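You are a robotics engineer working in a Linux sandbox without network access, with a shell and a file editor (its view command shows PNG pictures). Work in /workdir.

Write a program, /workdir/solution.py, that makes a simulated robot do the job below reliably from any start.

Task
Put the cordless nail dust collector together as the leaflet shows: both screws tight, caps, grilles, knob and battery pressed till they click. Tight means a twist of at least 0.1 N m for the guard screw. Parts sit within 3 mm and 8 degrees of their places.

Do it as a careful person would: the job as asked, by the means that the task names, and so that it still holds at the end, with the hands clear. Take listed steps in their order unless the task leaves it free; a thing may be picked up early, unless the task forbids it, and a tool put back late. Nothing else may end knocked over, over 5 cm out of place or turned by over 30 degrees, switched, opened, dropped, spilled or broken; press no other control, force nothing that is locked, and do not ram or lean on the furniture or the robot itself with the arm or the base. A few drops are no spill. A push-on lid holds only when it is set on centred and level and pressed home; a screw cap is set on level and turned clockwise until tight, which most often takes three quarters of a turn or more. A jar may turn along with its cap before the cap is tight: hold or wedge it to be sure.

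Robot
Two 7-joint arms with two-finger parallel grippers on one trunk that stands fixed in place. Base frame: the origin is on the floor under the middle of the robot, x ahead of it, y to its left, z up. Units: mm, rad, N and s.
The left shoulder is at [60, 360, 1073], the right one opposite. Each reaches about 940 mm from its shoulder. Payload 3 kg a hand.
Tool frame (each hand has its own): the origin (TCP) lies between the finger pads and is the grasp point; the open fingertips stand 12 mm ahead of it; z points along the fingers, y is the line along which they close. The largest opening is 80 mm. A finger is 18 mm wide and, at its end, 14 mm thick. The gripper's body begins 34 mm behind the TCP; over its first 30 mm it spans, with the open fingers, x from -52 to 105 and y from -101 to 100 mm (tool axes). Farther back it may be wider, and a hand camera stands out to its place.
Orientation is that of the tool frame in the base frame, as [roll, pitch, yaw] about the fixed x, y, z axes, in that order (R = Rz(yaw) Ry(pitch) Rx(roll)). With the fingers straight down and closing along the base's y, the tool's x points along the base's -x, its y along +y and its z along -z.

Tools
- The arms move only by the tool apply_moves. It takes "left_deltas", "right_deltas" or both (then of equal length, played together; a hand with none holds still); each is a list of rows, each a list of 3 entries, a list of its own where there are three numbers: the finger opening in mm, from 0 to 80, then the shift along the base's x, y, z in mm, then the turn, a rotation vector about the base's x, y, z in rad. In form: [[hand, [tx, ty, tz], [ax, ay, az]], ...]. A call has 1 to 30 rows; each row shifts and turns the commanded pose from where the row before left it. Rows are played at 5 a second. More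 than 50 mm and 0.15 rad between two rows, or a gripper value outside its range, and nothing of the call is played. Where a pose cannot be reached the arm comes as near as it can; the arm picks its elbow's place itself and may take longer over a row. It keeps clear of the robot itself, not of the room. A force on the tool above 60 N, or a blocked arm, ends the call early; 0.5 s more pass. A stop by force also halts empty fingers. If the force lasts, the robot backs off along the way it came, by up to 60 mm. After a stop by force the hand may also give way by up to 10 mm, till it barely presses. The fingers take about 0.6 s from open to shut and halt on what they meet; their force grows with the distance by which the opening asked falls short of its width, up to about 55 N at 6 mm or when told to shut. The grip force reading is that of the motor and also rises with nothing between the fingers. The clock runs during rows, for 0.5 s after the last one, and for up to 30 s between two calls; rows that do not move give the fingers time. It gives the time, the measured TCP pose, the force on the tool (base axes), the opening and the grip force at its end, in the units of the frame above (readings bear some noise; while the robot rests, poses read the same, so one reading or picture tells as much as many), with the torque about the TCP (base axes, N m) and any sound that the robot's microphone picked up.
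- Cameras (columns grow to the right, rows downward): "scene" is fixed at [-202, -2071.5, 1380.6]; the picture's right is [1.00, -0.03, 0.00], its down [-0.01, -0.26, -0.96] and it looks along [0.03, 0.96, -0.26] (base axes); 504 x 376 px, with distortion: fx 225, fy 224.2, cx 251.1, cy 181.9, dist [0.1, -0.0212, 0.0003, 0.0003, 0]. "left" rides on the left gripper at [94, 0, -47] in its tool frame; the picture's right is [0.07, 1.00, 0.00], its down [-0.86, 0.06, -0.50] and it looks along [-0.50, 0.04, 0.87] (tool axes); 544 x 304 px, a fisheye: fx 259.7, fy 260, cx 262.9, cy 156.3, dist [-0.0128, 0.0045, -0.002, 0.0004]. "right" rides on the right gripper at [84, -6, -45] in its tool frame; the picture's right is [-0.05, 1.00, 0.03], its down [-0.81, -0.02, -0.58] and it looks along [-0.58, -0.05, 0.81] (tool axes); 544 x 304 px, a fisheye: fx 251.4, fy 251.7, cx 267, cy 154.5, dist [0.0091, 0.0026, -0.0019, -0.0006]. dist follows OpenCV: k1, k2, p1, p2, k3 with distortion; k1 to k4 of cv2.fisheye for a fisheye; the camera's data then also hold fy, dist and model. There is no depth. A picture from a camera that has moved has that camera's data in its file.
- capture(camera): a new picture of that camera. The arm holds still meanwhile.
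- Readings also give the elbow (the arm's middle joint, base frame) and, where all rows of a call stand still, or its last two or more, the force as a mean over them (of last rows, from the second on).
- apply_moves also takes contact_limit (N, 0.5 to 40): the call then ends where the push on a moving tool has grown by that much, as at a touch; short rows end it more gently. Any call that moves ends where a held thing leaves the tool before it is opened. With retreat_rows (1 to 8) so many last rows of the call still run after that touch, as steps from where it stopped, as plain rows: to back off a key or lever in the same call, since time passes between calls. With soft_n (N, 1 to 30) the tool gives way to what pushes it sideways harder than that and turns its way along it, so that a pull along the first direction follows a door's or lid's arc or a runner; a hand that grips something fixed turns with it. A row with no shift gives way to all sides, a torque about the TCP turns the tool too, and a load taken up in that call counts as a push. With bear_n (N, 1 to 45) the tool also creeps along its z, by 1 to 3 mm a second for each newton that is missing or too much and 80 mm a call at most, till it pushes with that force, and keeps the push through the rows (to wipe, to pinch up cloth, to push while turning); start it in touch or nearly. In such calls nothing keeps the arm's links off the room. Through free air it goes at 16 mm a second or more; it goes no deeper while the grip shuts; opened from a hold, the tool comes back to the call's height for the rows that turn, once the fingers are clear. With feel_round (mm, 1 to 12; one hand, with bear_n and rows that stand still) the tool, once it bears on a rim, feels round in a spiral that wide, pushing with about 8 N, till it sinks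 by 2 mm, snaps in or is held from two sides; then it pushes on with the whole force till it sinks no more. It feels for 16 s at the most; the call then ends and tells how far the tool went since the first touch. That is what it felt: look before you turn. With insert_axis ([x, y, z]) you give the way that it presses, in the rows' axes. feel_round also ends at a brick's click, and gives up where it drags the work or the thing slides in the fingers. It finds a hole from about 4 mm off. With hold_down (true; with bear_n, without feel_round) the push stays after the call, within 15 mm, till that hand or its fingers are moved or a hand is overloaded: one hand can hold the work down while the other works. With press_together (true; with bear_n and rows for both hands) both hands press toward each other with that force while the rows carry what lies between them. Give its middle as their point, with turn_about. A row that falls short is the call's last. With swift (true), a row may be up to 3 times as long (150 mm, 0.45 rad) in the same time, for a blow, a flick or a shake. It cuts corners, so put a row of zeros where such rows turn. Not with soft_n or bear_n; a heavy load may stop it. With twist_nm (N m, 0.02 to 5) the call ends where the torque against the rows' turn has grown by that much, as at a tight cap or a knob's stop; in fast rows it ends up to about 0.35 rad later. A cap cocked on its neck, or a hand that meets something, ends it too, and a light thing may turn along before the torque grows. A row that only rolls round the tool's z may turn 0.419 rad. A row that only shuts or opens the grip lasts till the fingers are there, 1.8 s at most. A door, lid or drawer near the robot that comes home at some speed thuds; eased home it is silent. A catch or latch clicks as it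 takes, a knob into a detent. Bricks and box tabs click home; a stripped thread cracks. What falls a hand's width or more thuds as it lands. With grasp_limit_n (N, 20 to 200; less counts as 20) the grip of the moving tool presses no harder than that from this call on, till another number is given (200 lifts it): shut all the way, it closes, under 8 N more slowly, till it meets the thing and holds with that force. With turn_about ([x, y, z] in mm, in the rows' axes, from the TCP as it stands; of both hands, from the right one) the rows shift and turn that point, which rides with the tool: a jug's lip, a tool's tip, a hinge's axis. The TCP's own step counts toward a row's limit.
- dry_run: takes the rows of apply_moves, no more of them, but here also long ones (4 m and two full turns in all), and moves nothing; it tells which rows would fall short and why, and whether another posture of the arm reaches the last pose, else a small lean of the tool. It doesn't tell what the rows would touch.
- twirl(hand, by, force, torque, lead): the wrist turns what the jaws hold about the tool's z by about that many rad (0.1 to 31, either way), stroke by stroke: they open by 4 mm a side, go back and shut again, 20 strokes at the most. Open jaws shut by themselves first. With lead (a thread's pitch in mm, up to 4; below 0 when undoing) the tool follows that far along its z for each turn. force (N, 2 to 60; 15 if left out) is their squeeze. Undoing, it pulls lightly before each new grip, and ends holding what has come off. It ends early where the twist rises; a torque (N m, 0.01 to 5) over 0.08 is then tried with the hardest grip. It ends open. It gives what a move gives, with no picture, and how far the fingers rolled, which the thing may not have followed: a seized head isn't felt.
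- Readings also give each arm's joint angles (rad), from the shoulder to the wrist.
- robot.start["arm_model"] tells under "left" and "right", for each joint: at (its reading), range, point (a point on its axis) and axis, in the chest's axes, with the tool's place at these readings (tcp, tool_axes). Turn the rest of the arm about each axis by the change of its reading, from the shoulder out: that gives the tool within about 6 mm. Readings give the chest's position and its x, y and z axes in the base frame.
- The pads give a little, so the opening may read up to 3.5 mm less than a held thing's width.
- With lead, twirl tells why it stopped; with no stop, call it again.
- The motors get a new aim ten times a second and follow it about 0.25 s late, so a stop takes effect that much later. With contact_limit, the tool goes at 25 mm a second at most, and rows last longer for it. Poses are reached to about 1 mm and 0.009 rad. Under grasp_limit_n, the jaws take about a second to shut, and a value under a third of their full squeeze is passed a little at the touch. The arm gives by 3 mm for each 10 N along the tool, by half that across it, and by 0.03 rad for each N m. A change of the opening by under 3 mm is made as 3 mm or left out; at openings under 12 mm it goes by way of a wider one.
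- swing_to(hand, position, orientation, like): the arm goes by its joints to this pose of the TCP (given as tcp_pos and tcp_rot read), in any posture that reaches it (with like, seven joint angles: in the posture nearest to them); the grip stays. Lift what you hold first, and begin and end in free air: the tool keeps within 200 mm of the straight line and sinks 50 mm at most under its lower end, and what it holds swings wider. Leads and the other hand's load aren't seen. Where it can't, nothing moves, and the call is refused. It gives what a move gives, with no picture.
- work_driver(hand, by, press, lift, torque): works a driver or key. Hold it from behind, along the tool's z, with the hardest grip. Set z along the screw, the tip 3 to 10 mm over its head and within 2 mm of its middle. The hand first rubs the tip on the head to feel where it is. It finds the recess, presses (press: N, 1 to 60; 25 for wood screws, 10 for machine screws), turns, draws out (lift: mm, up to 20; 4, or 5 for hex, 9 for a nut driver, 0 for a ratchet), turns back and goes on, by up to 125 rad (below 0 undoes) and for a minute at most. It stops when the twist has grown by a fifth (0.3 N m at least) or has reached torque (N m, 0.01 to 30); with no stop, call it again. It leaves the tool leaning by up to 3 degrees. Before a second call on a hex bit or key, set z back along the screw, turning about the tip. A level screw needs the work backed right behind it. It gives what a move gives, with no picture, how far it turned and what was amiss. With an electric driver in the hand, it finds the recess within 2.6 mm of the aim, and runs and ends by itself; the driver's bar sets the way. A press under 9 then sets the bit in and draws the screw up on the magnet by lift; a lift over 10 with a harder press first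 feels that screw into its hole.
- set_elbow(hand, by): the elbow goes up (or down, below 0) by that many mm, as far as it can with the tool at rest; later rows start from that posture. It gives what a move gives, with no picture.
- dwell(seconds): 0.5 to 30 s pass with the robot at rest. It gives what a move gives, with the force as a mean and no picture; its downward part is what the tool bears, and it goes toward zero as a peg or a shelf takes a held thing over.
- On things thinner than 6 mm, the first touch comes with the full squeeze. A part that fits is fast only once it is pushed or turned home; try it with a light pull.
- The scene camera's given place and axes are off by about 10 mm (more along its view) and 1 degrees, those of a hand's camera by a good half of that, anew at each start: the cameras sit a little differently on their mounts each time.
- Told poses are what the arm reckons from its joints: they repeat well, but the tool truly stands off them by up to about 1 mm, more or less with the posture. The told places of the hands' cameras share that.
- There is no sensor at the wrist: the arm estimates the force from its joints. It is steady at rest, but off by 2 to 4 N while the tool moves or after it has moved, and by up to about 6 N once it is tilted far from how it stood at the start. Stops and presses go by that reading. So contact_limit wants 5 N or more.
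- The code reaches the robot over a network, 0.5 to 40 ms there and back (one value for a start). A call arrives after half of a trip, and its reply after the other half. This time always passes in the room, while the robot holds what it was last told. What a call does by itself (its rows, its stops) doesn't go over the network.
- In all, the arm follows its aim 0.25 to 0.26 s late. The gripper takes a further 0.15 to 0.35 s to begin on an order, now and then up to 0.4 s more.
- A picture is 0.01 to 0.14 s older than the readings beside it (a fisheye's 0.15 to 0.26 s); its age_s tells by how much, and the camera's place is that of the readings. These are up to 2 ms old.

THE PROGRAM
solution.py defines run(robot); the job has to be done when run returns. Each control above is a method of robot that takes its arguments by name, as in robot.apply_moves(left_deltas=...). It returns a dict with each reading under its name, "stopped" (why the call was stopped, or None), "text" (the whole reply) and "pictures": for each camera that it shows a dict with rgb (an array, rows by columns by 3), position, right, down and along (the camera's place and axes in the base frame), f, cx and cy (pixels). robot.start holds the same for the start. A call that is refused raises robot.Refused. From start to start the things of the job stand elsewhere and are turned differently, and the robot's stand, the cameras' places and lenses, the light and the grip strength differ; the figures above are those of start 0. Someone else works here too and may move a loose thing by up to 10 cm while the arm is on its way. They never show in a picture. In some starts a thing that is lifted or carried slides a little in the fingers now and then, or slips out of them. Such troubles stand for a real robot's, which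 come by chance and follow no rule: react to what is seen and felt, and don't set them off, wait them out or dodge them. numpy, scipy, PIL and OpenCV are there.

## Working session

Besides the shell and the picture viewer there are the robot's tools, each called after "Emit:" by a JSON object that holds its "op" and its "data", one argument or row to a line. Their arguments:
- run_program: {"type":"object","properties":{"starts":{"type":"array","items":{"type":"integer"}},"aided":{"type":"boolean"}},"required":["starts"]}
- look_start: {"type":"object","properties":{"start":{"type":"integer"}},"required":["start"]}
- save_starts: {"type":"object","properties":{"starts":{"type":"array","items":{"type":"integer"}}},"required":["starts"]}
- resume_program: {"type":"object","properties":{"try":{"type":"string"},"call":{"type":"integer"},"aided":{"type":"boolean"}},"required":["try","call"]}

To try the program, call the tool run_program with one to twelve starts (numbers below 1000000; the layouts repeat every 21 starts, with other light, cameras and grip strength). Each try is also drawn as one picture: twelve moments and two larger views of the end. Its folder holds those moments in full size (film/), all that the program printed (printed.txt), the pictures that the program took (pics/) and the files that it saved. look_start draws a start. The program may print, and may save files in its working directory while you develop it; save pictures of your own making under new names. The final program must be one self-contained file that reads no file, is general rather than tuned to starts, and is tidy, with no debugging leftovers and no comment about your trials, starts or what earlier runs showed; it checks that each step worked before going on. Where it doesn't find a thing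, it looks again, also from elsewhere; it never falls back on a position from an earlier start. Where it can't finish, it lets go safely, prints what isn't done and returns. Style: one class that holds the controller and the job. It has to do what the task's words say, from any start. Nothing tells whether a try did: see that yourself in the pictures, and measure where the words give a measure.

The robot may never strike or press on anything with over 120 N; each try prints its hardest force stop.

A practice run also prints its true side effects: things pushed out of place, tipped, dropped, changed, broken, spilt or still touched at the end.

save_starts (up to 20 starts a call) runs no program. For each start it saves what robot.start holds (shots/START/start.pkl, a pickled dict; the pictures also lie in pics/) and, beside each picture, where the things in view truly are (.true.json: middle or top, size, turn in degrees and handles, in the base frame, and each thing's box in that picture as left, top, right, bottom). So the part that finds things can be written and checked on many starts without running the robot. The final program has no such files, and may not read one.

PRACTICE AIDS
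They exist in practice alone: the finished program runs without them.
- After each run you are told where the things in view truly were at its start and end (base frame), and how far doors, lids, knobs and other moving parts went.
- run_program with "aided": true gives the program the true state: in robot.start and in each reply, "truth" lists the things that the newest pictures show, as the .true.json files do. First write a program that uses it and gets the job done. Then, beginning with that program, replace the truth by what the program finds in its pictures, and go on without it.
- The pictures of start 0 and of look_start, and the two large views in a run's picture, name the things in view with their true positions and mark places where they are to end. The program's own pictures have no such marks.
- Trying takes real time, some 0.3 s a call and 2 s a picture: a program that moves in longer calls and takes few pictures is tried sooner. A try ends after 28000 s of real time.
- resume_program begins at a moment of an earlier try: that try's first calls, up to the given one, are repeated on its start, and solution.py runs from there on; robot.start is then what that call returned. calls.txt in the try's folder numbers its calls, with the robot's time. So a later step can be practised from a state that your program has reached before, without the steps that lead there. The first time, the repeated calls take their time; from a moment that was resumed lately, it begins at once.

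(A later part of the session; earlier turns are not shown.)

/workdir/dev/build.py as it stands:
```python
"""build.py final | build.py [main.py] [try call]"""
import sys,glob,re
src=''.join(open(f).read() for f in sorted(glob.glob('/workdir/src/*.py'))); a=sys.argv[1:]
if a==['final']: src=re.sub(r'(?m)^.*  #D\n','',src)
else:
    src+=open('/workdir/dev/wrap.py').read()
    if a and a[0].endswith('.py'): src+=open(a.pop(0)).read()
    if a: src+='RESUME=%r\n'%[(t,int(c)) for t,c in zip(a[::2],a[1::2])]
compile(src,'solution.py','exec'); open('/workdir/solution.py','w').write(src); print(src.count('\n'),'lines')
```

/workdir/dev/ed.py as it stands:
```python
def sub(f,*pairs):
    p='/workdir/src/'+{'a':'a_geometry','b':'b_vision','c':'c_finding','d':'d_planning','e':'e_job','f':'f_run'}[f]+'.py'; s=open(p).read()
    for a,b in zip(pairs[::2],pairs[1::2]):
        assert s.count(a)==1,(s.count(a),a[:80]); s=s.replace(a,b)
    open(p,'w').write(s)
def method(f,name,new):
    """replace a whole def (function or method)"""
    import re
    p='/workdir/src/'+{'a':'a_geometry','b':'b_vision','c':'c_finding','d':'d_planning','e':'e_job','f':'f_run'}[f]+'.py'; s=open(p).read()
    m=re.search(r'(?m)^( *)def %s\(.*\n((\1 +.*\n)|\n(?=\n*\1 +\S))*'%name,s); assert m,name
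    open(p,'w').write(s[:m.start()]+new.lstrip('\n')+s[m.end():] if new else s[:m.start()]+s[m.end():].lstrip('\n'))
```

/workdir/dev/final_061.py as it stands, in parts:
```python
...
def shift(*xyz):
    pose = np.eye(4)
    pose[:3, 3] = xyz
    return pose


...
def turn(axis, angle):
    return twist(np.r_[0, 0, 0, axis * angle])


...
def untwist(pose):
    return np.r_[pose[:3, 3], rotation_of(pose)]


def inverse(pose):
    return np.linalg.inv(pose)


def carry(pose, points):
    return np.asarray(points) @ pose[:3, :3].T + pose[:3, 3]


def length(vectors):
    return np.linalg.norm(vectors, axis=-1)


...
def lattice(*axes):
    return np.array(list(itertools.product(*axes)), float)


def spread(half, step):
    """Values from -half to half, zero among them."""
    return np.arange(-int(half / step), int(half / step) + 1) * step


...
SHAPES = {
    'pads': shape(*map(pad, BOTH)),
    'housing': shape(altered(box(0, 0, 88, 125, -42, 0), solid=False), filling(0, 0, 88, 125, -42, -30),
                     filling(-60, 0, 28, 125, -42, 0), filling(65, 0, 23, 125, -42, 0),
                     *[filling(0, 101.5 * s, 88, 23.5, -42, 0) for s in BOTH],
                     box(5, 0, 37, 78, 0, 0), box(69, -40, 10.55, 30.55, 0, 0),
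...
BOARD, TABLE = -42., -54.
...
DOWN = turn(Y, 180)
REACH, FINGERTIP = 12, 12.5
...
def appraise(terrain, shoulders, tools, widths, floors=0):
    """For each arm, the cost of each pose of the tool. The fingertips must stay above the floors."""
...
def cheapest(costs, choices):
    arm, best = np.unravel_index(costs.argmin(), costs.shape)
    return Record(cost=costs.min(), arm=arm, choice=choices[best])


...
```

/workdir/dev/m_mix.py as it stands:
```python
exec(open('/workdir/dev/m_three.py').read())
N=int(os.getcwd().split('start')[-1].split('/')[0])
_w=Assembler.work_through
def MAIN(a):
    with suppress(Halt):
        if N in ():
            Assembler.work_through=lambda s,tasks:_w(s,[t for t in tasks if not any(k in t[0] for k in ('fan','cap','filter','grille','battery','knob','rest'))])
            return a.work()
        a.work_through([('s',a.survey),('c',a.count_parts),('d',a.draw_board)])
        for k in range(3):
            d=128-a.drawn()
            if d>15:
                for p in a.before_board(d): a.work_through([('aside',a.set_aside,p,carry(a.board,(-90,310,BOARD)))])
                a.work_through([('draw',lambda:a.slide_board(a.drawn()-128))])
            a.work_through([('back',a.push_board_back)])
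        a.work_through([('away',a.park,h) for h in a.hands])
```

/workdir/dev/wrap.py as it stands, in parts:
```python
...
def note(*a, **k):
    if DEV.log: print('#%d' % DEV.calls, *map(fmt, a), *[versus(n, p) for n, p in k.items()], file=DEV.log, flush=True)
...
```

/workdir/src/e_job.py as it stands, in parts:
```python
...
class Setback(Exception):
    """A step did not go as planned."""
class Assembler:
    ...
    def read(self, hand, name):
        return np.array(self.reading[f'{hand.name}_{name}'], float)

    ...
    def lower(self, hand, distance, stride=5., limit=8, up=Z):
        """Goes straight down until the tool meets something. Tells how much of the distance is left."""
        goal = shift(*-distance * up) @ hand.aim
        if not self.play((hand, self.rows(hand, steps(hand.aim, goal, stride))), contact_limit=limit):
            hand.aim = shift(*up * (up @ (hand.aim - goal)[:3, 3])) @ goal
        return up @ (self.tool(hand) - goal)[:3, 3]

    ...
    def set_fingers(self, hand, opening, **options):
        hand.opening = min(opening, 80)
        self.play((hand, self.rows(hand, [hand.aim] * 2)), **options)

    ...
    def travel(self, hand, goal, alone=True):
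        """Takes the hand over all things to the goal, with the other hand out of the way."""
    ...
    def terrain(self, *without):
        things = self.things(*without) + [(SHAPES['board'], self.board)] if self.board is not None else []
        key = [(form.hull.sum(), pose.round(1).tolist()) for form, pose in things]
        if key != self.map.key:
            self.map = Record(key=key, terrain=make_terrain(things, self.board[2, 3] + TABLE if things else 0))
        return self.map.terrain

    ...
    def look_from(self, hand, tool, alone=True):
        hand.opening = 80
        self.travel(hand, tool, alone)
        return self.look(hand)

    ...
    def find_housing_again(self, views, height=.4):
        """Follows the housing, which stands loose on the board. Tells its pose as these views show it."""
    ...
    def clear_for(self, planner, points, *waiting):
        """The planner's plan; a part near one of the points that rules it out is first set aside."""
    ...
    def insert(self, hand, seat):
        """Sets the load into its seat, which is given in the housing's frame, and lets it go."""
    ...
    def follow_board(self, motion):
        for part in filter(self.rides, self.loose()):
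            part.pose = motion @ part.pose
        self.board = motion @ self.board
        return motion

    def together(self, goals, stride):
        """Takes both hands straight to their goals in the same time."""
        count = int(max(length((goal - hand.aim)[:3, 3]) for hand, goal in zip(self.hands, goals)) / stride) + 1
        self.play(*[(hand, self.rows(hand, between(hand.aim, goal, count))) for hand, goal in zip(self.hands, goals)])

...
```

```bash
cd /workdir; grep -n "def pushing" -A32 src/d_planning.py; grep -n "def work_through" -B32 -A62 src/*.py | cut -d- -f3- | cut -c1-170
```

```text
227:def pushing(terrain, shoulder, board, block, way):
228-    """A pose of the tool that sets the shut fingers beside a block of the board, to push it that way along x."""
229-    low, high = block.hull.min(0), block.hull.max(0)
230-    options = lattice((5, 8, 11), spread((high - low)[1] / 2 + 2, 6), range(0, 360, 90))
231-    sideways, lopsided = options[:, 2] % 180 > 0, np.abs(np.abs(options[:, 1] + (low + high)[1] / 2) - 238)
232-    tools = np.array([board @ shift((low if way > 0 else high)[0] - way * (gap + 9.5 + 11 * thick), (low + high)[1] / 2 + y,
233-                                    BOARD + FINGERTIP + 2.5) @ turn(Z, yaw) @ DOWN for (gap, y, yaw), thick in zip(options, sideways)])
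234-    return cheapest(appraise(terrain, [shoulder], tools, np.zeros(len(tools))) + .1 * options[:, 0] + .02 * lopsided + sideways, tools)
235-
236-
237-def onlooking(terrain, shoulder, target, busy):
238-    """Two poses from which a hand watches the target from different sides while the other hand is busy above it."""
239-    tools = np.array([shift(*target) @ turn(Z, yaw) @ shift(-100, 0, 110) @ turn(Y, -38) @ DOWN for yaw in range(0, 360, 10)])
240-    points = np.vstack([BODY, finger_points(80)[::5]])
241-    gaps = np.array([cdist(swept, carry(busy, points)).min() for swept in carry_each(tools, points)])
242-    costs = appraise(terrain, [shoulder], tools, np.full(len(tools), 80))[0] + np.where(gaps > 45, 100 / gaps, np.inf)
243-    costs += angle_between(tools[:, :2, 2], (target - shoulder)[:2] - 400 * np.sign(shoulder[1]) * Y[:2]) ** 2 / 2000
244-    pairs = np.array([(first, (first + apart) % 36) for first in range(36) for apart in (7, 5, 3)])
245-    return cheapest((costs[pairs].sum(1) + np.tile((0, 1, 5), 36))[None], tools[pairs])
246-
247-
248-def meeting(terrain, shoulders, place, across):
249-    """Poses in which two tools face each other at the place. across leads from the first to the second."""
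250-    tools = [shift(*place) @ turn(Z, heading) @ turn(X, 90 * np.sign(shoulders[0][1])) @ turn(Z, roll)
251-             for heading in spread(30, 15) for roll in range(0, 360, 15)]
252-    pairs = np.array([(tool, tool @ across @ spin) for tool in tools for spin in HALF_TURNS])
253-    return cheapest(sum(strain(terrain, shoulder, pairs[:, arm] @ shift(0, 0, -back))
254-                        for arm, shoulder in enumerate(shoulders) for back in (0, 90))[None], pairs)
255-
256-
257-# ---------------------------------------------------------------- how to hold and move a part
258-
259-def grip(tool, width, cost, seats=True):

    # ------------------------------------------------------------ the job

    def empty_hands(self):
        """Puts whatever a hand holds back where it was taken, or else on a free spot."""
        for hand in self.hands:
            with suppress(Setback, self.robot.Refused):
                if hand.load and self.read(hand, 'width') < 2:
                    self.lose(hand)
                if hand.load:
                    self.put_down(hand, hand.load.pose)
            with suppress(Setback):
                if hand.load:
                    self.lower(hand, 300)
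                    self.let_go(hand)

    def persist(self, step, *arguments):
        """Does a step; after a setback, takes a new look at everything and tries again."""
        for attempt in range(ATTEMPTS):
            try:
                if attempt and self.places:
                    self.look_again()
                return step(*arguments)
            except (Setback, self.robot.Refused) as setback:
                note('SETBACK', setback)  #D
                reason = setback
                self.empty_hands()
        raise Setback(reason)

src/f_run.py:30:    def work_through(self, tasks):
        for number, (_, *step) in enumerate(tasks):
            name = _  #D
            if name in self.done: continue  #D
            checkpoint(self, name)  #D
            try:
                self.doubts.clear()
                self.persist(*step)
            except Setback as setback:
                return print(f'Stopped because {setback}. Not done:', ', '.join(task[0] for task in tasks[number:]))
            self.done.append(name)  #D

    def work(self):
        tasks = [('find the housing', self.survey), ('find the parts', self.count_parts),
                 ('draw the board nearer', self.draw_board), ('make room', self.free_hemmed_parts)]
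        for kind in PARTS:
            tasks += [(f'fit {kind.name} {number + 1}', self.mount, kind, number + 1) for number in range(len(kind.seats))]
            if kind is SCREW:
                tasks += [('tighten the screws', self.tighten), ('lay the screwdriver back', self.lay_back_driver)]
        self.work_through(tasks)
        if self.places:
            self.work_through([('push the board back', self.push_board_back)])
        self.work_through([(f'take the {hand.name} hand away', self.park, hand) for hand in self.hands])


def run(robot):
    Assembler(robot).work()
```

```bash
cd /workdir && sed -n 1,215p src/e_job.py
```

```text
# ---------------------------------------------------------------- the controller and the job

PARTS = (FAN, CAP, GUARD, SCREW, FILTER, GRILLE, BATTERY, KNOB, REST)
FLAT_TOPPED = (FILTER, GRILLE, BATTERY, REST)
SEARCH_ORDER = (DRIVER, REST, FAN, BATTERY, FILTER, GUARD, GRILLE, CAP, KNOB, SCREW)
SURVEY = ((-96, 360, 155, 0, 14), (-96, 110, 135, 0, 15), (0, 53, 130, 90, 12), (81, 110, 130, 170, 19), (67, 360, 145, 165, 24))
CLEAR, SURE, LIKELY = .6, .52, .4
ATTEMPTS = 6
THREAD, PITCH = 7, 1
FIRM, TIGHT = .46, .3


def middle_of(part):
    return carry(part.pose, part.kind.form.middle)


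def ridge_of(part):
    """The line that a part has to be seen from both sides of, or zero."""
    if part.kind in (CAP, KNOB):
        return np.cross(Z, part.pose[:3, 2])
    return part.pose[:3, :3] @ (Y * (part.kind is REST) + Z * (part.kind is DRIVER))


class Setback(Exception):
    """A step did not go as planned."""


class Assembler:
    """Drives the two arms, keeps track of where everything is, and builds the dust collector."""

    def __init__(self, robot):
        self.robot, self.reading, self.sounds = robot, robot.start, []
        self.hands = [Record(name=name, side=side, offset=np.zeros(3), correction=np.eye(4), opening=80., load=None,
                             shoulder=robot.start['chest position'] + np.array([60., 360 * side, 0]),
                             parking=shift(600, 520 * side, 1010) @ DOWN) for name, side in SIDE.items()]
        for hand in self.hands:
            hand.aim = self.tool(hand)
            hand.mount = inverse(hand.aim) @ told_pose(robot.start['pictures'][hand.name])
            hand.posture = self.read(hand, 'joint angles')
        self.shoulders = [hand.shoulder for hand in self.hands]
        self.housing = self.board = self.leaflet = None
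        self.parts, self.doubts, self.places, self.map = [], {}, {}, Record(key=None)
        self.vanished, self.jammed = [], False
        self.done = []  #D

    # ------------------------------------------------------------ moving

    def read(self, hand, name):
        return np.array(self.reading[f'{hand.name}_{name}'], float)

    def tool(self, hand):
        pose = shift(*self.read(hand, 'tcp_pos') + hand.offset)
        pose[:3, :3] = Rotation.from_euler('xyz', self.read(hand, 'tcp_rot')).as_matrix()
        return pose

    def rows(self, hand, poses):
        """The rows that lead through the poses. The robot takes them in tenths of a mm."""
        rows = []
        for pose in poses:
            step, swing = (pose - hand.aim)[:3, 3].round(1), np.radians(rotation_of(pose @ inverse(hand.aim))).round(4)
            rows.append([float(hand.opening), step.tolist(), swing.tolist()])
            hand.aim = twist(np.r_[hand.aim[:3, 3] + step, np.degrees(swing)]) @ shift(*-hand.aim[:3, 3]) @ hand.aim
        return rows

    def play(self, *tracks, **options):
        """Plays the rows of one hand or of both. Tells whether they were played to the end."""
        for first in range(0, len(tracks[0][1]), 30):
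            self.reading = self.robot.apply_moves(
                **{f'{hand.name}_deltas': rows[first:first + 30] for hand, rows in tracks}, **options)
            text, stopped = self.reading['text'], self.reading['stopped']
            self.sounds += re.findall('snap|click|pop|crack', ' '.join(re.findall('heard:.*', text)))
            if stopped or 'out of reach' in text or 'bear_n' in options:
                for hand, _ in tracks:
                    hand.aim = self.tool(hand)
                if 'left the tool' in text:
                    self.lose(tracks[0][0])
                return False
        return True

    def lose(self, hand):
        """Notes about where the hand's load has fallen."""
        part, hand.load = hand.load, None
        if part:
            pose = self.tool(hand) @ part.held
            part.pose = shift(0, 0, 5 - headroom(self.terrain(part), 0, carry(pose, part.kind.form.middle))) @ pose
        raise Setback('it slipped out of the fingers')

    def move(self, hand, *goals, stride=48.):
        """Goes through free air by way of the goals and comes to rest. Tells whether the tool got there."""
        rows = [row for goal in (*goals, goals[-1]) for row in self.rows(hand, steps(hand.aim, goal, stride))]
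        self.play((hand, rows))
        error = inverse(goals[-1]) @ self.tool(hand)
        hand.aim = hand.aim @ twist(.35 * untwist(inverse(hand.aim) @ self.tool(hand)))
        hand.unloaded = self.read(hand, 'ft_force')
        return length(error[:3, 3]) < 5 and length(rotation_of(error)) < 2.5

    def lower(self, hand, distance, stride=5., limit=8, up=Z):
        """Goes straight down until the tool meets something. Tells how much of the distance is left."""
        goal = shift(*-distance * up) @ hand.aim
        if not self.play((hand, self.rows(hand, steps(hand.aim, goal, stride))), contact_limit=limit):
            hand.aim = shift(*up * (up @ (hand.aim - goal)[:3, 3])) @ goal
        return up @ (self.tool(hand) - goal)[:3, 3]

    def lift(self, hand, distance, up=Z):
        self.play((hand, self.rows(hand, steps(hand.aim, shift(*distance * up) @ hand.aim, 12))))

    def press(self, hand, force, deepest, ease=True):
        """Pushes down until the force is reached, something clicks or the tool is at the deepest height.

        The arm stretches outward under the load, so the push is aimed a little toward its shoulder.
        Tells the lowest height that the tool reached.
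        """
        inward = unit((hand.shoulder - hand.aim[:3, 3]) * (1, 1, 0))
        begun, heard, push = hand.aim, len(self.sounds), np.zeros(3)
        while push[2] < force - 2 and len(self.sounds) == heard and self.tool(hand)[2, 3] > deepest and (begun - hand.aim)[2, 3] < 70:
            step = np.clip((force - push[2]) / 3, 1, 4) * (.19 * inward - Z) + np.clip(push * (.12, .12, 0), -1, 1)
            if not self.play((hand, self.rows(hand, [shift(*step) @ hand.aim]))):
                break
            push = self.read(hand, 'ft_force') - hand.unloaded
        reached = self.tool(hand)[2, 3]
        if ease:
            self.play((hand, self.rows(hand, steps(hand.aim, shift(0, 0, reached - begun[2, 3]) @ begun, 10))))
        return reached

    def feel_round(self, hand):
        self.play((hand, self.rows(hand, [hand.aim] * 3)), bear_n=12, feel_round=3, insert_axis=[0, 0, -1])

    def set_fingers(self, hand, opening, **options):
        hand.opening = min(opening, 80)
        self.play((hand, self.rows(hand, [hand.aim] * 2)), **options)

    def fly(self, hand, goal):
        points = np.vstack([BODY, finger_points(self.read(hand, 'width')), finger_points(hand.opening)])
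        load, floor, stride = np.zeros((0, 3)), self.ceiling(), 48
        if hand.load:
            load, floor, stride = carry(hand.load.held, hand.load.kind.form.sparse), self.board[2, 3] + BOARD + 27, 25
        return self.move(hand, *flight(self.terrain(), hand.shoulder, hand.aim, goal, points, load, floor), stride=stride)

    def unwind(self, hand):
        """Brings the arm to its parking place in its first posture."""
        raised = shift(0, 0, max(self.ceiling() + 215 - hand.aim[2, 3], 0)) @ hand.aim
        for tool in (raised, shift(*raised[:3, 3]) @ DOWN, hand.parking):
            self.move(hand, *route(hand.shoulder, hand.aim, tool)[::4])
            with suppress(self.robot.Refused):
                self.reading = self.robot.swing_to(hand=hand.name, position=hand.parking[:3, 3].tolist(),
                                                   orientation=[np.pi, 0, np.pi], like=hand.posture.tolist())
                hand.aim = self.tool(hand)
                return
        raise Setback('the arm is stuck')

    def park(self, hand):
        if length((hand.aim - hand.parking)[:3, 3]) > 10:
            if not self.fly(hand, hand.parking) or np.abs(self.read(hand, 'joint angles') - hand.posture).max() > 1.5:
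                self.unwind(hand)

    def travel(self, hand, goal, alone=True):
        """Takes the hand over all things to the goal, with the other hand out of the way."""
        if alone:
            self.park(self.other(hand))
        if not self.fly(hand, goal):
            self.unwind(hand)
            if not self.fly(hand, goal):
                raise Setback('the arm does not get there')

    @staticmethod
    def feasible(plan):
        if not np.isfinite(plan.cost):
            raise Setback('no hand can get at it')
        return plan

    def other(self, hand):
        return self.hands[hand is self.hands[0]]

    # ------------------------------------------------------------ what stands where

    def assembly(self):
        """The shape of the housing with the parts that are on it."""
        return joined([(SHAPES['housing'], np.zeros(3))] + [(p.kind.form, p.seat[:3, 3]) for p in self.parts if p.fitted])

    def loose(self, *without):
        away = [id(part) for part in (*without, *(hand.load for hand in self.hands))]
        return [part for part in self.parts if not part.fitted and id(part) not in away]

    def things(self, *without):
        fixed = [(self.assembly(), self.housing), (SHAPES['blocks'], self.board), (SHAPES['leaflet'], self.leaflet)]
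        return [(form, pose) for form, pose in fixed if pose is not None] + [(p.kind.form, p.pose) for p in self.loose(*without)]

    def terrain(self, *without):
        things = self.things(*without) + [(SHAPES['board'], self.board)] if self.board is not None else []
        key = [(form.hull.sum(), pose.round(1).tolist()) for form, pose in things]
        if key != self.map.key:
            self.map = Record(key=key, terrain=make_terrain(things, self.board[2, 3] + TABLE if things else 0))
        return self.map.terrain

    def bare_board(self):
        return {0: height_map([(SHAPES['board'], self.board)], self.board[2, 3] + TABLE)}

    def drawn(self):
        """How far the board has been drawn toward the robot."""
        return (inverse(self.board) @ self.places['board'])[0, 3]

    def ceiling(self):
        """A height that no loose part reaches."""
        return self.shoulders[0][2] - 150 if self.board is None else self.board[2, 3] + 8

    # ------------------------------------------------------------ looking

    def look(self, hand):
        picture = self.robot.capture(camera=hand.name)['pictures'][hand.name]
        return make_view(picture, hand, self.read(hand, 'width'))

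    def look_from(self, hand, tool, alone=True):
        hand.opening = 80
```

```bash
cd /workdir && grep -n "def appraise" -B28 -A28 src/d_planning.py | cut -c1-175; grep -n "def clear_for" -A24 src/e_job.py; grep -n "def find_housing_again" -A22 src/e_job.py; grep -n "def drawn" -A5 src/e_job.py; grep -n "def spread" -A5 src/a_geometry.py
```

```text
83-    crook = np.arccos(np.clip((392.8 ** 2 + span ** 2 - 326.6 ** 2) / (2 * 392.8 * span), -1, 1)) + .2116
84-    ahead, aside = dot(line, z), dot(line, outward)
85-    opening = np.cos(crook) / np.hypot(ahead, aside)
86-    room = headroom(terrain, 15, wrist[..., None, :] + lattice((-25, 25), (-25, 25), [0])).min(-1)
87-    costs = []
88-    for branch in BOTH:
89-        bend = np.arctan2(aside, ahead) + branch * np.arccos(np.minimum(opening, 1))
90-        forearm = np.cos(bend)[..., None] * z + np.sin(bend)[..., None] * outward
91-        elbow = line * np.cos(crook)[..., None] - forearm
92-        swivel = angle_between(elbow, Z - line * line[..., 2:])
93-        winding = angle_between(np.cross(z, outward), np.cross(line, elbow))
94-        cost = ((swivel / 70) ** 2 + (winding / 150) ** 2 + np.maximum(winding - 105, 0) / 2 + ((roll + 45) / 170) ** 4
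95-                + (np.maximum(span - 665, 0) / 28) ** 2 + 4 * np.maximum(.3 - bend, 0))
96-        possible = (opening < 1) & (span < 711) & (swivel < 75) & (winding < 145) & (bend > -.3) & (room > 65)
97-        costs.append(np.where(possible, cost, np.inf).min(1))
98-    return np.minimum(*costs)
99-
100-
101-def crowding(terrain, tools, widths):
102-    """How close the hand comes to things at each pose of the tool; infinite where it would touch."""
103-    body, tips = carry_each(tools, BODY), carry_each(tools, finger_points(widths))
104-    cost = np.zeros(len(tools))
105-    for penalty, beside_tips, beside_body, below_body in ((np.inf, 2, 6, 1.5), (2.5, 4, 9, 3.5), (.6, 6, 15, 10)):
106-        cost[headroom(terrain, beside_body, body).min(1) < below_body] += penalty
107-        cost[headroom(terrain, beside_tips, tips).min(1) < -3] += penalty
108-    return cost
109-
110-
111:def appraise(terrain, shoulders, tools, widths, floors=0):
112-    """For each arm, the cost of each pose of the tool. The fingertips must stay above the floors."""
113-    costs = np.full((len(shoulders), len(tools)), np.inf)
114-    lowest = tools[:, 2, 3] - dot(np.abs(tools[:, 2, :3]), np.stack(np.broadcast_arrays(9, widths / 2 + 14, FINGERTIP), -1))
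115-    candidates = np.flatnonzero((tools[:, 2, 2] < -.24) & (np.abs(tools[:, 2, 1]) < .6) & (lowest > floors - .4))
116-    for batch in np.array_split(candidates, len(candidates) // 1000 + 1):
117-        cost = crowding(terrain, tools[batch], widths[batch]) + 1.5 * (1 + tools[batch, 2, 2]) + 2 * np.abs(tools[batch, 2, 1])
118-        batch, cost = batch[np.isfinite(cost)], cost[np.isfinite(cost)]
119-        for arm, shoulder in enumerate(shoulders):
120-            costs[arm, batch] = cost + strain(terrain, shoulder, tools[batch])
121-    return costs
122-
123-
124-def way_out(tool):
125-    """The most upward direction that runs along the fingers' pads."""
126-    return unit(Z - tool[:3, 1] * tool[2, 1])
127-
128-
129-def lean_and_yaw(tool):
130-    """Splits the tool's turn into a lean from straight down and a yaw."""
131-    lean = unit(np.cross(-Z, tool[:3, 2])) * angle_between(-Z, tool[:3, 2])
132-    return lean, rotation_of(twist(np.r_[0, 0, 0, -lean]) @ tool @ DOWN)[2]
133-
134-
135-def easy_yaw(shoulder, point):
136-    """The yaw at which the wrist is in the middle of its range, with the tool at the point."""
137-    away = point - shoulder
138-    return np.degrees(np.arctan2(away[1], away[0])) - 45 * np.sign(shoulder[1])
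139-
514:    def clear_for(self, planner, points, *waiting):
515-        """The planner's plan; a part near one of the points that rules it out is first set aside."""
516-        def gap(other, point):
517-            return length(carry(other.pose, other.kind.form.hull) - point).min()
518-
519-        plan = planner(None)
520-        if not np.isfinite(plan.cost) and len(waiting) < 3:
521-            others = [other for other in self.loose(*waiting) if other.kind is not DRIVER]
522-            near = [(other, point) for point in points for other in sorted(others, key=lambda other: gap(other, point))[:3]]
523-            culprits = [(other, point) for other, point in near if np.isfinite(planner(other).cost)]
524-            for other, point in (culprits or [pair for pair in near if gap(*pair) < 60])[:1]:
525-                self.set_aside(other, point, *waiting)
526-                plan = planner(None)
527-        return self.feasible(plan)
528-
529-    def hand_over(self, giver):
530-        """Passes the wrist rest to the other hand, which takes it from the opposite side. Tells that hand."""
531-        part, taker, back = giver.load, self.other(giver), shift(0, 0, -90)
532-        across = part.held @ shift(0, 0, 42) @ turn(X, 180) @ inverse(part.held)
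533-        place = giver.shoulder * X + (500, 0, self.ceiling() + 190)
534-        offer, tool = self.feasible(meeting(self.terrain(), [giver.shoulder, taker.shoulder], place, across)).choice
535-        self.travel(giver, offer)
536-        taker.opening = 70
537-        self.travel(taker, tool @ back, alone=False)
538-        if self.lower(taker, 90, up=-tool[:3, 2]) < 3:
269:    def find_housing_again(self, views, height=.4):
270-        """Follows the housing, which stands loose on the board. Tells its pose as these views show it."""
271-        for span, enough in ((5, .5), (36, .36), (105, .45)):
272-            fit = follow(views, self.assembly(), self.housing, (span, span, 0), spread(min(span / 3, 30), 1), (3, 3, height, .05, .05, 1))
273-            note('housing', span, fit.share, untwist(inverse(self.housing) @ fit.pose), housing=fit.pose)  #D
274-            if fit.share > enough:
275-                self.housing = shift(0, 0, (self.board - fit.pose)[2, 3]) @ levelled(fit.pose)
276-                return levelled(fit.pose)
277-        raise Setback('the housing is not where it was')
278-
279-    def look_again(self):
280-        """Looks over the whole board and finds everything anew."""
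281-        views = [view for hand in sorted(self.hands, key=lambda hand: hand.aim[2, 3]) for view in self.look_around(hand)]
282-        self.find_housing_again(views[1:4] + views[6:9])
283-        poses = sweep(views, SHAPES['blocks'], [self.board @ turn(Z, a) for a in spread(2, .5)], lattice(spread(20, 1), spread(8, 1), [0]), 2)
284-        self.board = levelled(best_fit(views, SHAPES['board'], poses, (3, 3, .001, .001, .001, 1), screens=self.things()[:1]).pose)
285-        note('board', board=self.board)  #D
286-        self.take_stock(views)
287-
288-    def inspect(self, kind, spot, part=None):
289-        """The best fit of a part of the kind at the spot, seen from near, with the views that were taken."""
290-        ridge = ridge_of(part) if part else np.zeros(3)
291-        plan = self.feasible(viewpoints(self.terrain(), self.shoulders, spot, kind.form.radius, self.ceiling(), ridge))
200:    def drawn(self):
201-        """How far the board has been drawn toward the robot."""
202-        return (inverse(self.board) @ self.places['board'])[0, 3]
203-
204-    def ceiling(self):
205-        """A height that no loose part reaches."""
76:def spread(half, step):
77-    """Values from -half to half, zero among them."""
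78-    return np.arange(-int(half / step), int(half / step) + 1) * step
79-
80-
81-# ---------------------------------------------------------------- shapes
```

```bash
cd /workdir && cp -r src /tmp/src_before_grip && cat > /tmp/e2.py <<'EOF'
exec(open('/workdir/dev/ed.py').read())
method('d','pushing','''
def sliding(terrain, shoulder, board, block, opening):
    """A pose of the tool that sets open fingers astride a block of the board, or shut ones behind it."""
    middle, half = block.hull.mean(0), np.ptp(block.hull, axis=0) / 2
    if opening:
        gap, y, yaw = lattice([0], spread(half[1] - 12, 6), (90, 270)).T
    else:
        gap, y, yaw = lattice((5, 8, 11), spread(half[1] + 2, 6), range(0, 360, 90)).T
    sideways, lopsided = yaw % 180 > 0, np.abs(np.abs(middle[1] + y) - 238)
    x = (gap > 0) * (half[0] + gap + 9.5 + 11 * sideways)
    tools = np.array([board @ shift(*middle[:2] + place, BOARD + FINGERTIP + 2.5) @ turn(Z, angle) @ DOWN
                      for *place, angle in zip(x, y, yaw)])
    return cheapest(appraise(terrain, [shoulder], tools, np.full(len(tools), opening)) + .1 * gap + .02 * lopsided + sideways, tools)
''')
method('e','shove','''
    def advance(self, starts, direction):
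        return np.mean([(self.tool(hand) - start)[:3, 3] @ direction for hand, start in zip(self.hands, starts)])

    def shove(self, starts, direction, distance, stride):
        """Pushes with both hands: a first stride, then steps that stop short of a hard push."""
        aimed, gone, pushes = 0, 0, [0]
        while gone < distance - 1 and min(pushes[-4:]) < 48 and aimed < distance + 30:
            aimed += min(stride, distance + 2 - gone)
            self.together(shift(*aimed * direction) @ starts, 12)
            pushes.append(max(length(self.read(hand, 'ft_force') - hand.unloaded) for hand in self.hands))
            gone, stride = self.advance(starts, direction), min((54 - pushes[-1]) / 5, 7)
            note('shove', *[x for hand, start in zip(self.hands, starts) for x in ((self.tool(hand) - start)[[0, 2], 3], (self.read(hand, 'ft_force') - hand.unloaded).round(), self.read(hand, 'width'))])  #D
            if self.reading['stopped']:
                break
''')
method('e','slide_board','''
    def slide_board(self, distance):
        """Slides the board away from the robot, or toward it, by its two blocks.

        It is drawn with shut fingers, briskly at first, which takes along whatever teeters on its back edge.
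        An arm that pushes outward bears down and jams it, so for that way the blocks are gripped and eased up.
        """
        blocks, direction = SHAPES['blocks'].solids[::-1], np.sign(distance) * self.board[:3, 0]
        opening, slack, rise, stride = (44, 0, 5, 3) if distance > 0 else (0, 7, 0, 55)
        tools = np.array([self.clear_for(lambda other: sliding(self.terrain(other), hand.shoulder, self.board, block, opening),
                                         [carry(self.board, block.hull.mean(0))]).choice for hand, block in zip(self.hands, blocks)])
        for hand, tool in zip(self.hands, tools):
            hand.opening = opening
            self.travel(hand, shift(0, 0, 40) @ tool, alone=hand is self.hands[0])
            if self.lower(hand, 40) > 3:
                raise Setback('the fingers met something')
        gripping = self.hands if opening else []
        with suppress(Setback):
            for hand in gripping:
                self.set_fingers(hand, 0, grasp_limit_n=200)
            self.shove(shift(0, 0, rise) @ tools, direction, abs(distance) + slack, stride)
        gone = max(self.advance(tools, direction) - slack, 0)
        reckoned = self.housing = self.follow_board(shift(*direction * gone)) @ self.housing
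        self.together(shift(*direction * (gone + slack / 2)) @ tools, 6)
        for hand in gripping:
            self.set_fingers(hand, opening)
        self.together([shift(0, 0, 50) @ hand.aim for hand in self.hands], 15)
        self.find_housing_again([self.look_from(self.hands[1], self.housing @ shift(-100, y, 160) @ DOWN) for y in (-70, 20)])
        self.follow_board(self.housing @ inverse(reckoned))
        note('slid', gone, untwist(inverse(reckoned) @ self.housing))  #D
        if abs(gone + (self.housing - reckoned)[:3, 3] @ direction - abs(distance)) > 12:
            raise Setback('the board does not slide')
''')
EOF
python3 /tmp/e2.py && python3 dev/build.py dev/m_mix.py && cat dev/fake.py && grep -n "def let_go" -A16 src/e_job.py && grep -n "'blocks'" src/*.py | head; python3 - <<'EOF'
import sys; sys.path.insert(0,'/workdir')
import importlib.util
s=open('/workdir/dev/final_061.py').read()
g={}; exec(s,g)
for b in g['SHAPES']['blocks'].solids: print(b.hull.mean(0), (b.hull.min(0)+b.hull.max(0))/2, b.hull.max(0)-b.hull.min(0))
EOF
```

```text
2182 lines
"""smoke test of drive/shove with an ideal robot"""
exec(open('/workdir/dev/off.py').read())
class Fake:
    class Refused(Exception): pass
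    def __init__(s,r): s.r=dict(r); s.n=0
    def apply_moves(s,**k):
        s.n+=1
        for h in SIDE:
            for w,t,a in k.get(h+'_deltas',[]):
                assert length(np.array(t))<=50 and length(np.array(a))<=.42
                s.r[h+'_tcp_pos']=list(np.add(s.r[h+'_tcp_pos'],t)); s.r[h+'_tcp_rot']=list((Rotation.from_rotvec(a)*Rotation.from_euler('xyz',s.r[h+'_tcp_rot'])).as_euler('xyz'))
        if len(k.get('left_deltas',[]))*len(k.get('right_deltas',[])): assert len(k['left_deltas'])==len(k['right_deltas'])
        s.r.update(text='',stopped=None); return dict(s.r)
a=restore('runs/047_start28/ck0844.pk'); a.robot=Fake(a.reading); h=a.hands[1]
print(a.shove(X,70),a.robot.n,a.shove(-X,100),a.robot.n)
print(a.drive(h,Record(tight=0,drift=0),np.array([h.aim@turn(Z,10*k) for k in range(11)])),a.robot.n)
426:    def let_go(self, hand, nudge=None):
427-        hand.load = None
428-        self.set_fingers(hand, max(self.read(hand, 'width') + SPARE, 16))
429-        if nudge is not None:
430-            self.move(hand, shift(*nudge) @ hand.aim, stride=4)
431-        self.lift(hand, 24, way_out(hand.aim))
432-
433-    def set_down(self, hand, landing, pose):
434-        """Lowers the load to its landing and lets it go, so that it comes to rest at the pose.
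435-
436-        The wrist rest takes a nudge to tip over.
437-        """
438-        self.travel(hand, shift(0, 0, 28) @ landing @ inverse(hand.load.held))
439-        if self.lower(hand, 24) > 3 or self.lower(hand, 4.5, stride=1.5, limit=6) > 7:
440-            self.lift(hand, 20)
441-            raise Setback('the spot is taken')
442-        hand.load.pose = pose
src/a_geometry.py:207:    'blocks': shape(box(-45, -205, 12, 40, -42, -26), box(-110, 310, 14, 75, -42, -31)),
src/c_finding.py:100:    things = [(form, pose) for form, pose in things if kind.small or form is not SHAPES['blocks']]
src/e_job.py:187:        fixed = [(self.assembly(), self.housing), (SHAPES['blocks'], self.board), (SHAPES['leaflet'], self.leaflet)]
src/e_job.py:283:        poses = sweep(views, SHAPES['blocks'], [self.board @ turn(Z, a) for a in spread(2, .5)], lattice(spread(20, 1), spread(8, 1), [0]), 2)
src/e_job.py:832:        blocks, direction = SHAPES['blocks'].solids[::-1], np.sign(distance) * self.board[:3, 0]
[ -45. -205.  -34.] [ -45. -205.  -34.] [24. 80. 16.]
[-110.   310.   -36.5] [-110.   310.   -36.5] [ 28. 150.  11.]
```

Emit:
{"op": "run_program", "data": {
  "starts": [83,28,52,49],
  "aided": true
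}}

```text
start 83: the program ran to its end; ended at 371 s after 164 calls; force stops 0; side effects: none; picture: runs/064_start83/film.png
truly, at the start (base frame, mm): fan guard middle [846.0, 268.0, 749.0], turned -95.0 degrees; fan wheel middle [721.0, 360.0, 746.0], turned 143.0 degrees; filter cartridge middle [861.0, -244.0, 747.0], turned -84.0 degrees; fan wheel middle [672.0, 190.0, 746.0], turned 52.0 degrees; filter cartridge middle [847.0, -346.0, 747.0], turned 42.0 degrees; wrist rest middle [609.0, 49.0, 754.0], turned 86.0 degrees; hub cap middle [560.0, 42.0, 730.0], turned -137.0 degrees; filter grille middle [832.0, -479.0, 743.0], turned 142.0 degrees; hub cap middle [531.0, 248.0, 730.0], turned 80.0 degrees; guard screw middle [551.0, -28.0, 729.0], turned -169.0 degrees; filter grille middle [728.0, -453.0, 743.0], turned 162.0 degrees; speed knob middle [876.0, -120.0, 745.0], turned -24.0 degrees; battery pack middle [736.0, -344.0, 747.0], turned -78.0 degrees; dust collector housing middle [746.0, -53.0, 764.0], turned -87.0 degrees; dust collector board middle [741.0, -53.0, 739.0], turned -87.0 degrees; cross screwdriver middle [642.0, -349.0, 752.0], turned -87.0 degrees
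truly, at the end (base frame, mm): fan guard middle [846.0, 270.0, 749.0], turned -95.0 degrees; fan wheel middle [720.0, 263.0, 746.0], turned 143.0 degrees; filter cartridge middle [866.0, -241.0, 747.0], turned -83.0 degrees; fan wheel middle [673.0, 190.0, 746.0], turned 52.0 degrees; filter cartridge middle [854.0, -344.0, 747.0], turned 43.0 degrees; wrist rest middle [610.0, 49.0, 754.0], turned 87.0 degrees; hub cap middle [693.0, -386.0, 742.0], turned 18.0 degrees; filter grille middle [842.0, -476.0, 743.0], turned 142.0 degrees; hub cap middle [637.0, -466.0, 745.0], turned 158.0 degrees; guard screw middle [778.0, 351.0, 741.0], turned 55.0 degrees; filter grille middle [737.0, -452.0, 743.0], turned 162.0 degrees; speed knob middle [879.0, -118.0, 745.0], turned -23.0 degrees; battery pack middle [743.0, -343.0, 747.0], turned -77.0 degrees; dust collector housing middle [748.0, -52.0, 764.0], turned -86.0 degrees; dust collector board middle [743.0, -52.0, 739.0], turned -86.0 degrees; cross screwdriver middle [648.0, -349.0, 752.0], turned -86.0 degrees
sim 371 real 658 cpu 104 calls 164 rss 328

start 28: the program ran to its end; ended at 303 s after 140 calls; force stops 0; side effects: none; picture: runs/064_start28/film.png
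truly, at the start (base frame, mm): fan guard middle [829.0, 283.0, 742.0], turned 128.0 degrees; fan wheel middle [688.0, 317.0, 739.0], turned -173.0 degrees; filter cartridge middle [838.0, -253.0, 740.0], turned -109.0 degrees; fan wheel middle [707.0, 224.0, 739.0], turned 7.0 degrees; filter cartridge middle [812.0, -385.0, 740.0], turned -34.0 degrees; wrist rest middle [552.0, 250.0, 741.0], turned 102.0 degrees; hub cap middle [599.0, -27.0, 735.0], turned -106.0 degrees; guard screw middle [587.0, -90.0, 734.0], turned 50.0 degrees; filter grille middle [813.0, -481.0, 735.0], turned -85.0 degrees; hub cap middle [702.0, 88.0, 735.0], turned 120.0 degrees; filter grille middle [692.0, -457.0, 735.0], turned -8.0 degrees; speed knob middle [641.0, -392.0, 738.0], turned 106.0 degrees; battery pack middle [584.0, -210.0, 740.0], turned -180.0 degrees; cross screwdriver middle [602.0, -369.0, 745.0], turned -90.0 degrees; dust collector housing middle [723.0, -80.0, 756.0], turned -90.0 degrees; dust collector board middle [718.0, -80.0, 732.0], turned -90.0 degrees
truly, at the end (base frame, mm): fan guard middle [833.0, 282.0, 742.0], turned 128.0 degrees; fan wheel middle [692.0, 317.0, 739.0], turned -173.0 degrees; filter cartridge middle [840.0, -253.0, 740.0], turned -109.0 degrees; fan wheel middle [711.0, 223.0, 739.0], turned 7.0 degrees; filter cartridge middle [816.0, -385.0, 740.0], turned -34.0 degrees; wrist rest middle [788.0, 127.0, 746.0], turned -16.0 degrees; hub cap middle [601.0, -27.0, 735.0], turned -106.0 degrees; guard screw middle [589.0, -90.0, 734.0], turned 50.0 degrees; filter grille middle [816.0, -481.0, 735.0], turned -85.0 degrees; hub cap middle [705.0, 88.0, 735.0], turned 120.0 degrees; filter grille middle [696.0, -457.0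, 735.0], turned -7.0 degrees; speed knob middle [644.0, -393.0, 738.0], turned 107.0 degrees; battery pack middle [586.0, -211.0, 740.0], turned -180.0 degrees; dust collector housing middle [725.0, -80.0, 756.0], turned -90.0 degrees; dust collector board middle [720.0, -80.0, 732.0], turned -90.0 degrees; cross screwdriver middle [605.0, -369.0, 745.0], turned -89.0 degrees
sim 303 real 619 cpu 101 calls 140 rss 323

start 52: the program ran to its end; ended at 527 s after 239 calls; force stops 0; side effects: none; picture: runs/064_start52/film.png
truly, at the start (base frame, mm): fan guard middle [864.0, 234.0, 748.0], turned -2.0 degrees; fan wheel middle [589.0, 34.0, 745.0], turned -23.0 degrees; filter cartridge middle [838.0, -265.0, 745.0], turned -94.0 degrees; fan wheel middle [567.0, 305.0, 745.0], turned 55.0 degrees; filter cartridge middle [689.0, -484.0, 745.0], turned -94.0 degrees; wrist rest middle [691.0, 294.0, 753.0], turned 52.0 degrees; hub cap middle [617.0, 124.0, 741.0], turned 72.0 degrees; filter grille middle [871.0, -483.0, 741.0], turned 105.0 degrees; hub cap middle [767.0, 87.0, 741.0], turned -16.0 degrees; guard screw middle [601.0, -121.0, 740.0], turned -59.0 degrees; filter grille middle [581.0, -184.0, 741.0], turned -81.0 degrees; speed knob middle [740.0, -288.0, 744.0], turned 114.0 degrees; battery pack middle [691.0, -383.0, 746.0], turned 0.0 degrees; dust collector housing middle [744.0, -89.0, 762.0], turned -88.0 degrees; dust collector board middle [739.0, -89.0, 738.0], turned -88.0 degrees; cross screwdriver middle [633.0, -382.0, 751.0], turned -88.0 degrees
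truly, at the end (base frame, mm): fan guard middle [825.0, 230.0, 748.0], turned -3.0 degrees; fan wheel middle [547.0, 34.0, 745.0], turned -24.0 degrees; filter cartridge middle [794.0, -267.0, 745.0], turned -94.0 degrees; fan wheel middle [530.0, 306.0, 745.0], turned 54.0 degrees; filter cartridge middle [644.0, -485.0, 745.0], turned -94.0 degrees; wrist rest middle [658.0, 288.0, 751.0], turned 50.0 degrees; hub cap middle [577.0, 125.0, 741.0], turned 71.0 degrees; filter grille middle [825.0, -485.0, 741.0], turned 105.0 degrees; hub cap middle [726.0, 85.0, 741.0], turned -17.0 degrees; guard screw middle [578.0, -128.0, 740.0], turned 160.0 degrees; filter grille middle [537.0, -184.0, 741.0], turned -82.0 degrees; speed knob middle [695.0, -289.0, 744.0], turned 114.0 degrees; battery pack middle [646.0, -384.0, 746.0], turned -1.0 degrees; dust collector housing middle [700.0, -90.0, 762.0], turned -89.0 degrees; dust collector board middle [695.0, -90.0, 738.0], turned -89.0 degrees; cross screwdriver middle [586.0, -383.0, 751.0], turned -88.0 degrees
HALT the board does not slide
sim 527 real 955 cpu 221 calls 239 rss 322

start 49: the program ran to its end; ended at 287 s after 129 calls; force stops 0; side effects: none; picture: runs/064_start49/film.png
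truly, at the start (base frame, mm): fan guard middle [829.0, 283.0, 742.0], turned 128.0 degrees; fan wheel middle [688.0, 317.0, 739.0], turned -173.0 degrees; filter cartridge middle [838.0, -253.0, 740.0], turned -109.0 degrees; fan wheel middle [707.0, 224.0, 739.0], turned 7.0 degrees; filter cartridge middle [812.0, -385.0, 740.0], turned -34.0 degrees; wrist rest middle [552.0, 250.0, 741.0], turned 101.0 degrees; hub cap middle [599.0, -27.0, 735.0], turned -106.0 degrees; guard screw middle [588.0, -90.0, 734.0], turned 50.0 degrees; filter grille middle [813.0, -481.0, 735.0], turned -85.0 degrees; hub cap middle [702.0, 88.0, 735.0], turned 120.0 degrees; filter grille middle [692.0, -457.0, 735.0], turned -8.0 degrees; speed knob middle [641.0, -392.0, 738.0], turned 106.0 degrees; battery pack middle [584.0, -210.0, 740.0], turned -180.0 degrees; cross screwdriver middle [602.0, -369.0, 745.0], turned -90.0 degrees; dust collector housing middle [723.0, -80.0, 756.0], turned -90.0 degrees; dust collector board middle [718.0, -80.0, 732.0], turned -90.0 degrees
truly, at the end (base frame, mm): fan guard middle [834.0, 280.0, 742.0], turned 127.0 degrees; fan wheel middle [694.0, 316.0, 739.0], turned -174.0 degrees; filter cartridge middle [839.0, -255.0, 740.0], turned -109.0 degrees; fan wheel middle [712.0, 222.0, 739.0], turned 6.0 degrees; filter cartridge middle [813.0, -387.0, 740.0], turned -35.0 degrees; wrist rest middle [790.0, 127.0, 746.0], turned 164.0 degrees; hub cap middle [601.0, -28.0, 735.0], turned -106.0 degrees; guard screw middle [590.0, -91.0, 734.0], turned 49.0 degrees; filter grille middle [814.0, -483.0, 735.0], turned -85.0 degrees; hub cap middle [705.0, 86.0, 735.0], turned 119.0 degrees; filter grille middle [693.0, -458.0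, 735.0], turned -8.0 degrees; speed knob middle [642.0, -394.0, 738.0], turned 106.0 degrees; battery pack middle [585.0, -212.0, 740.0], turned 180.0 degrees; dust collector housing middle [725.0, -81.0, 756.0], turned -91.0 degrees; dust collector board middle [719.0, -81.0, 732.0], turned -91.0 degrees; cross screwdriver middle [602.0, -370.0, 745.0], turned -90.0 degrees
sim 287 real 577 cpu 96 calls 129 rss 316
```

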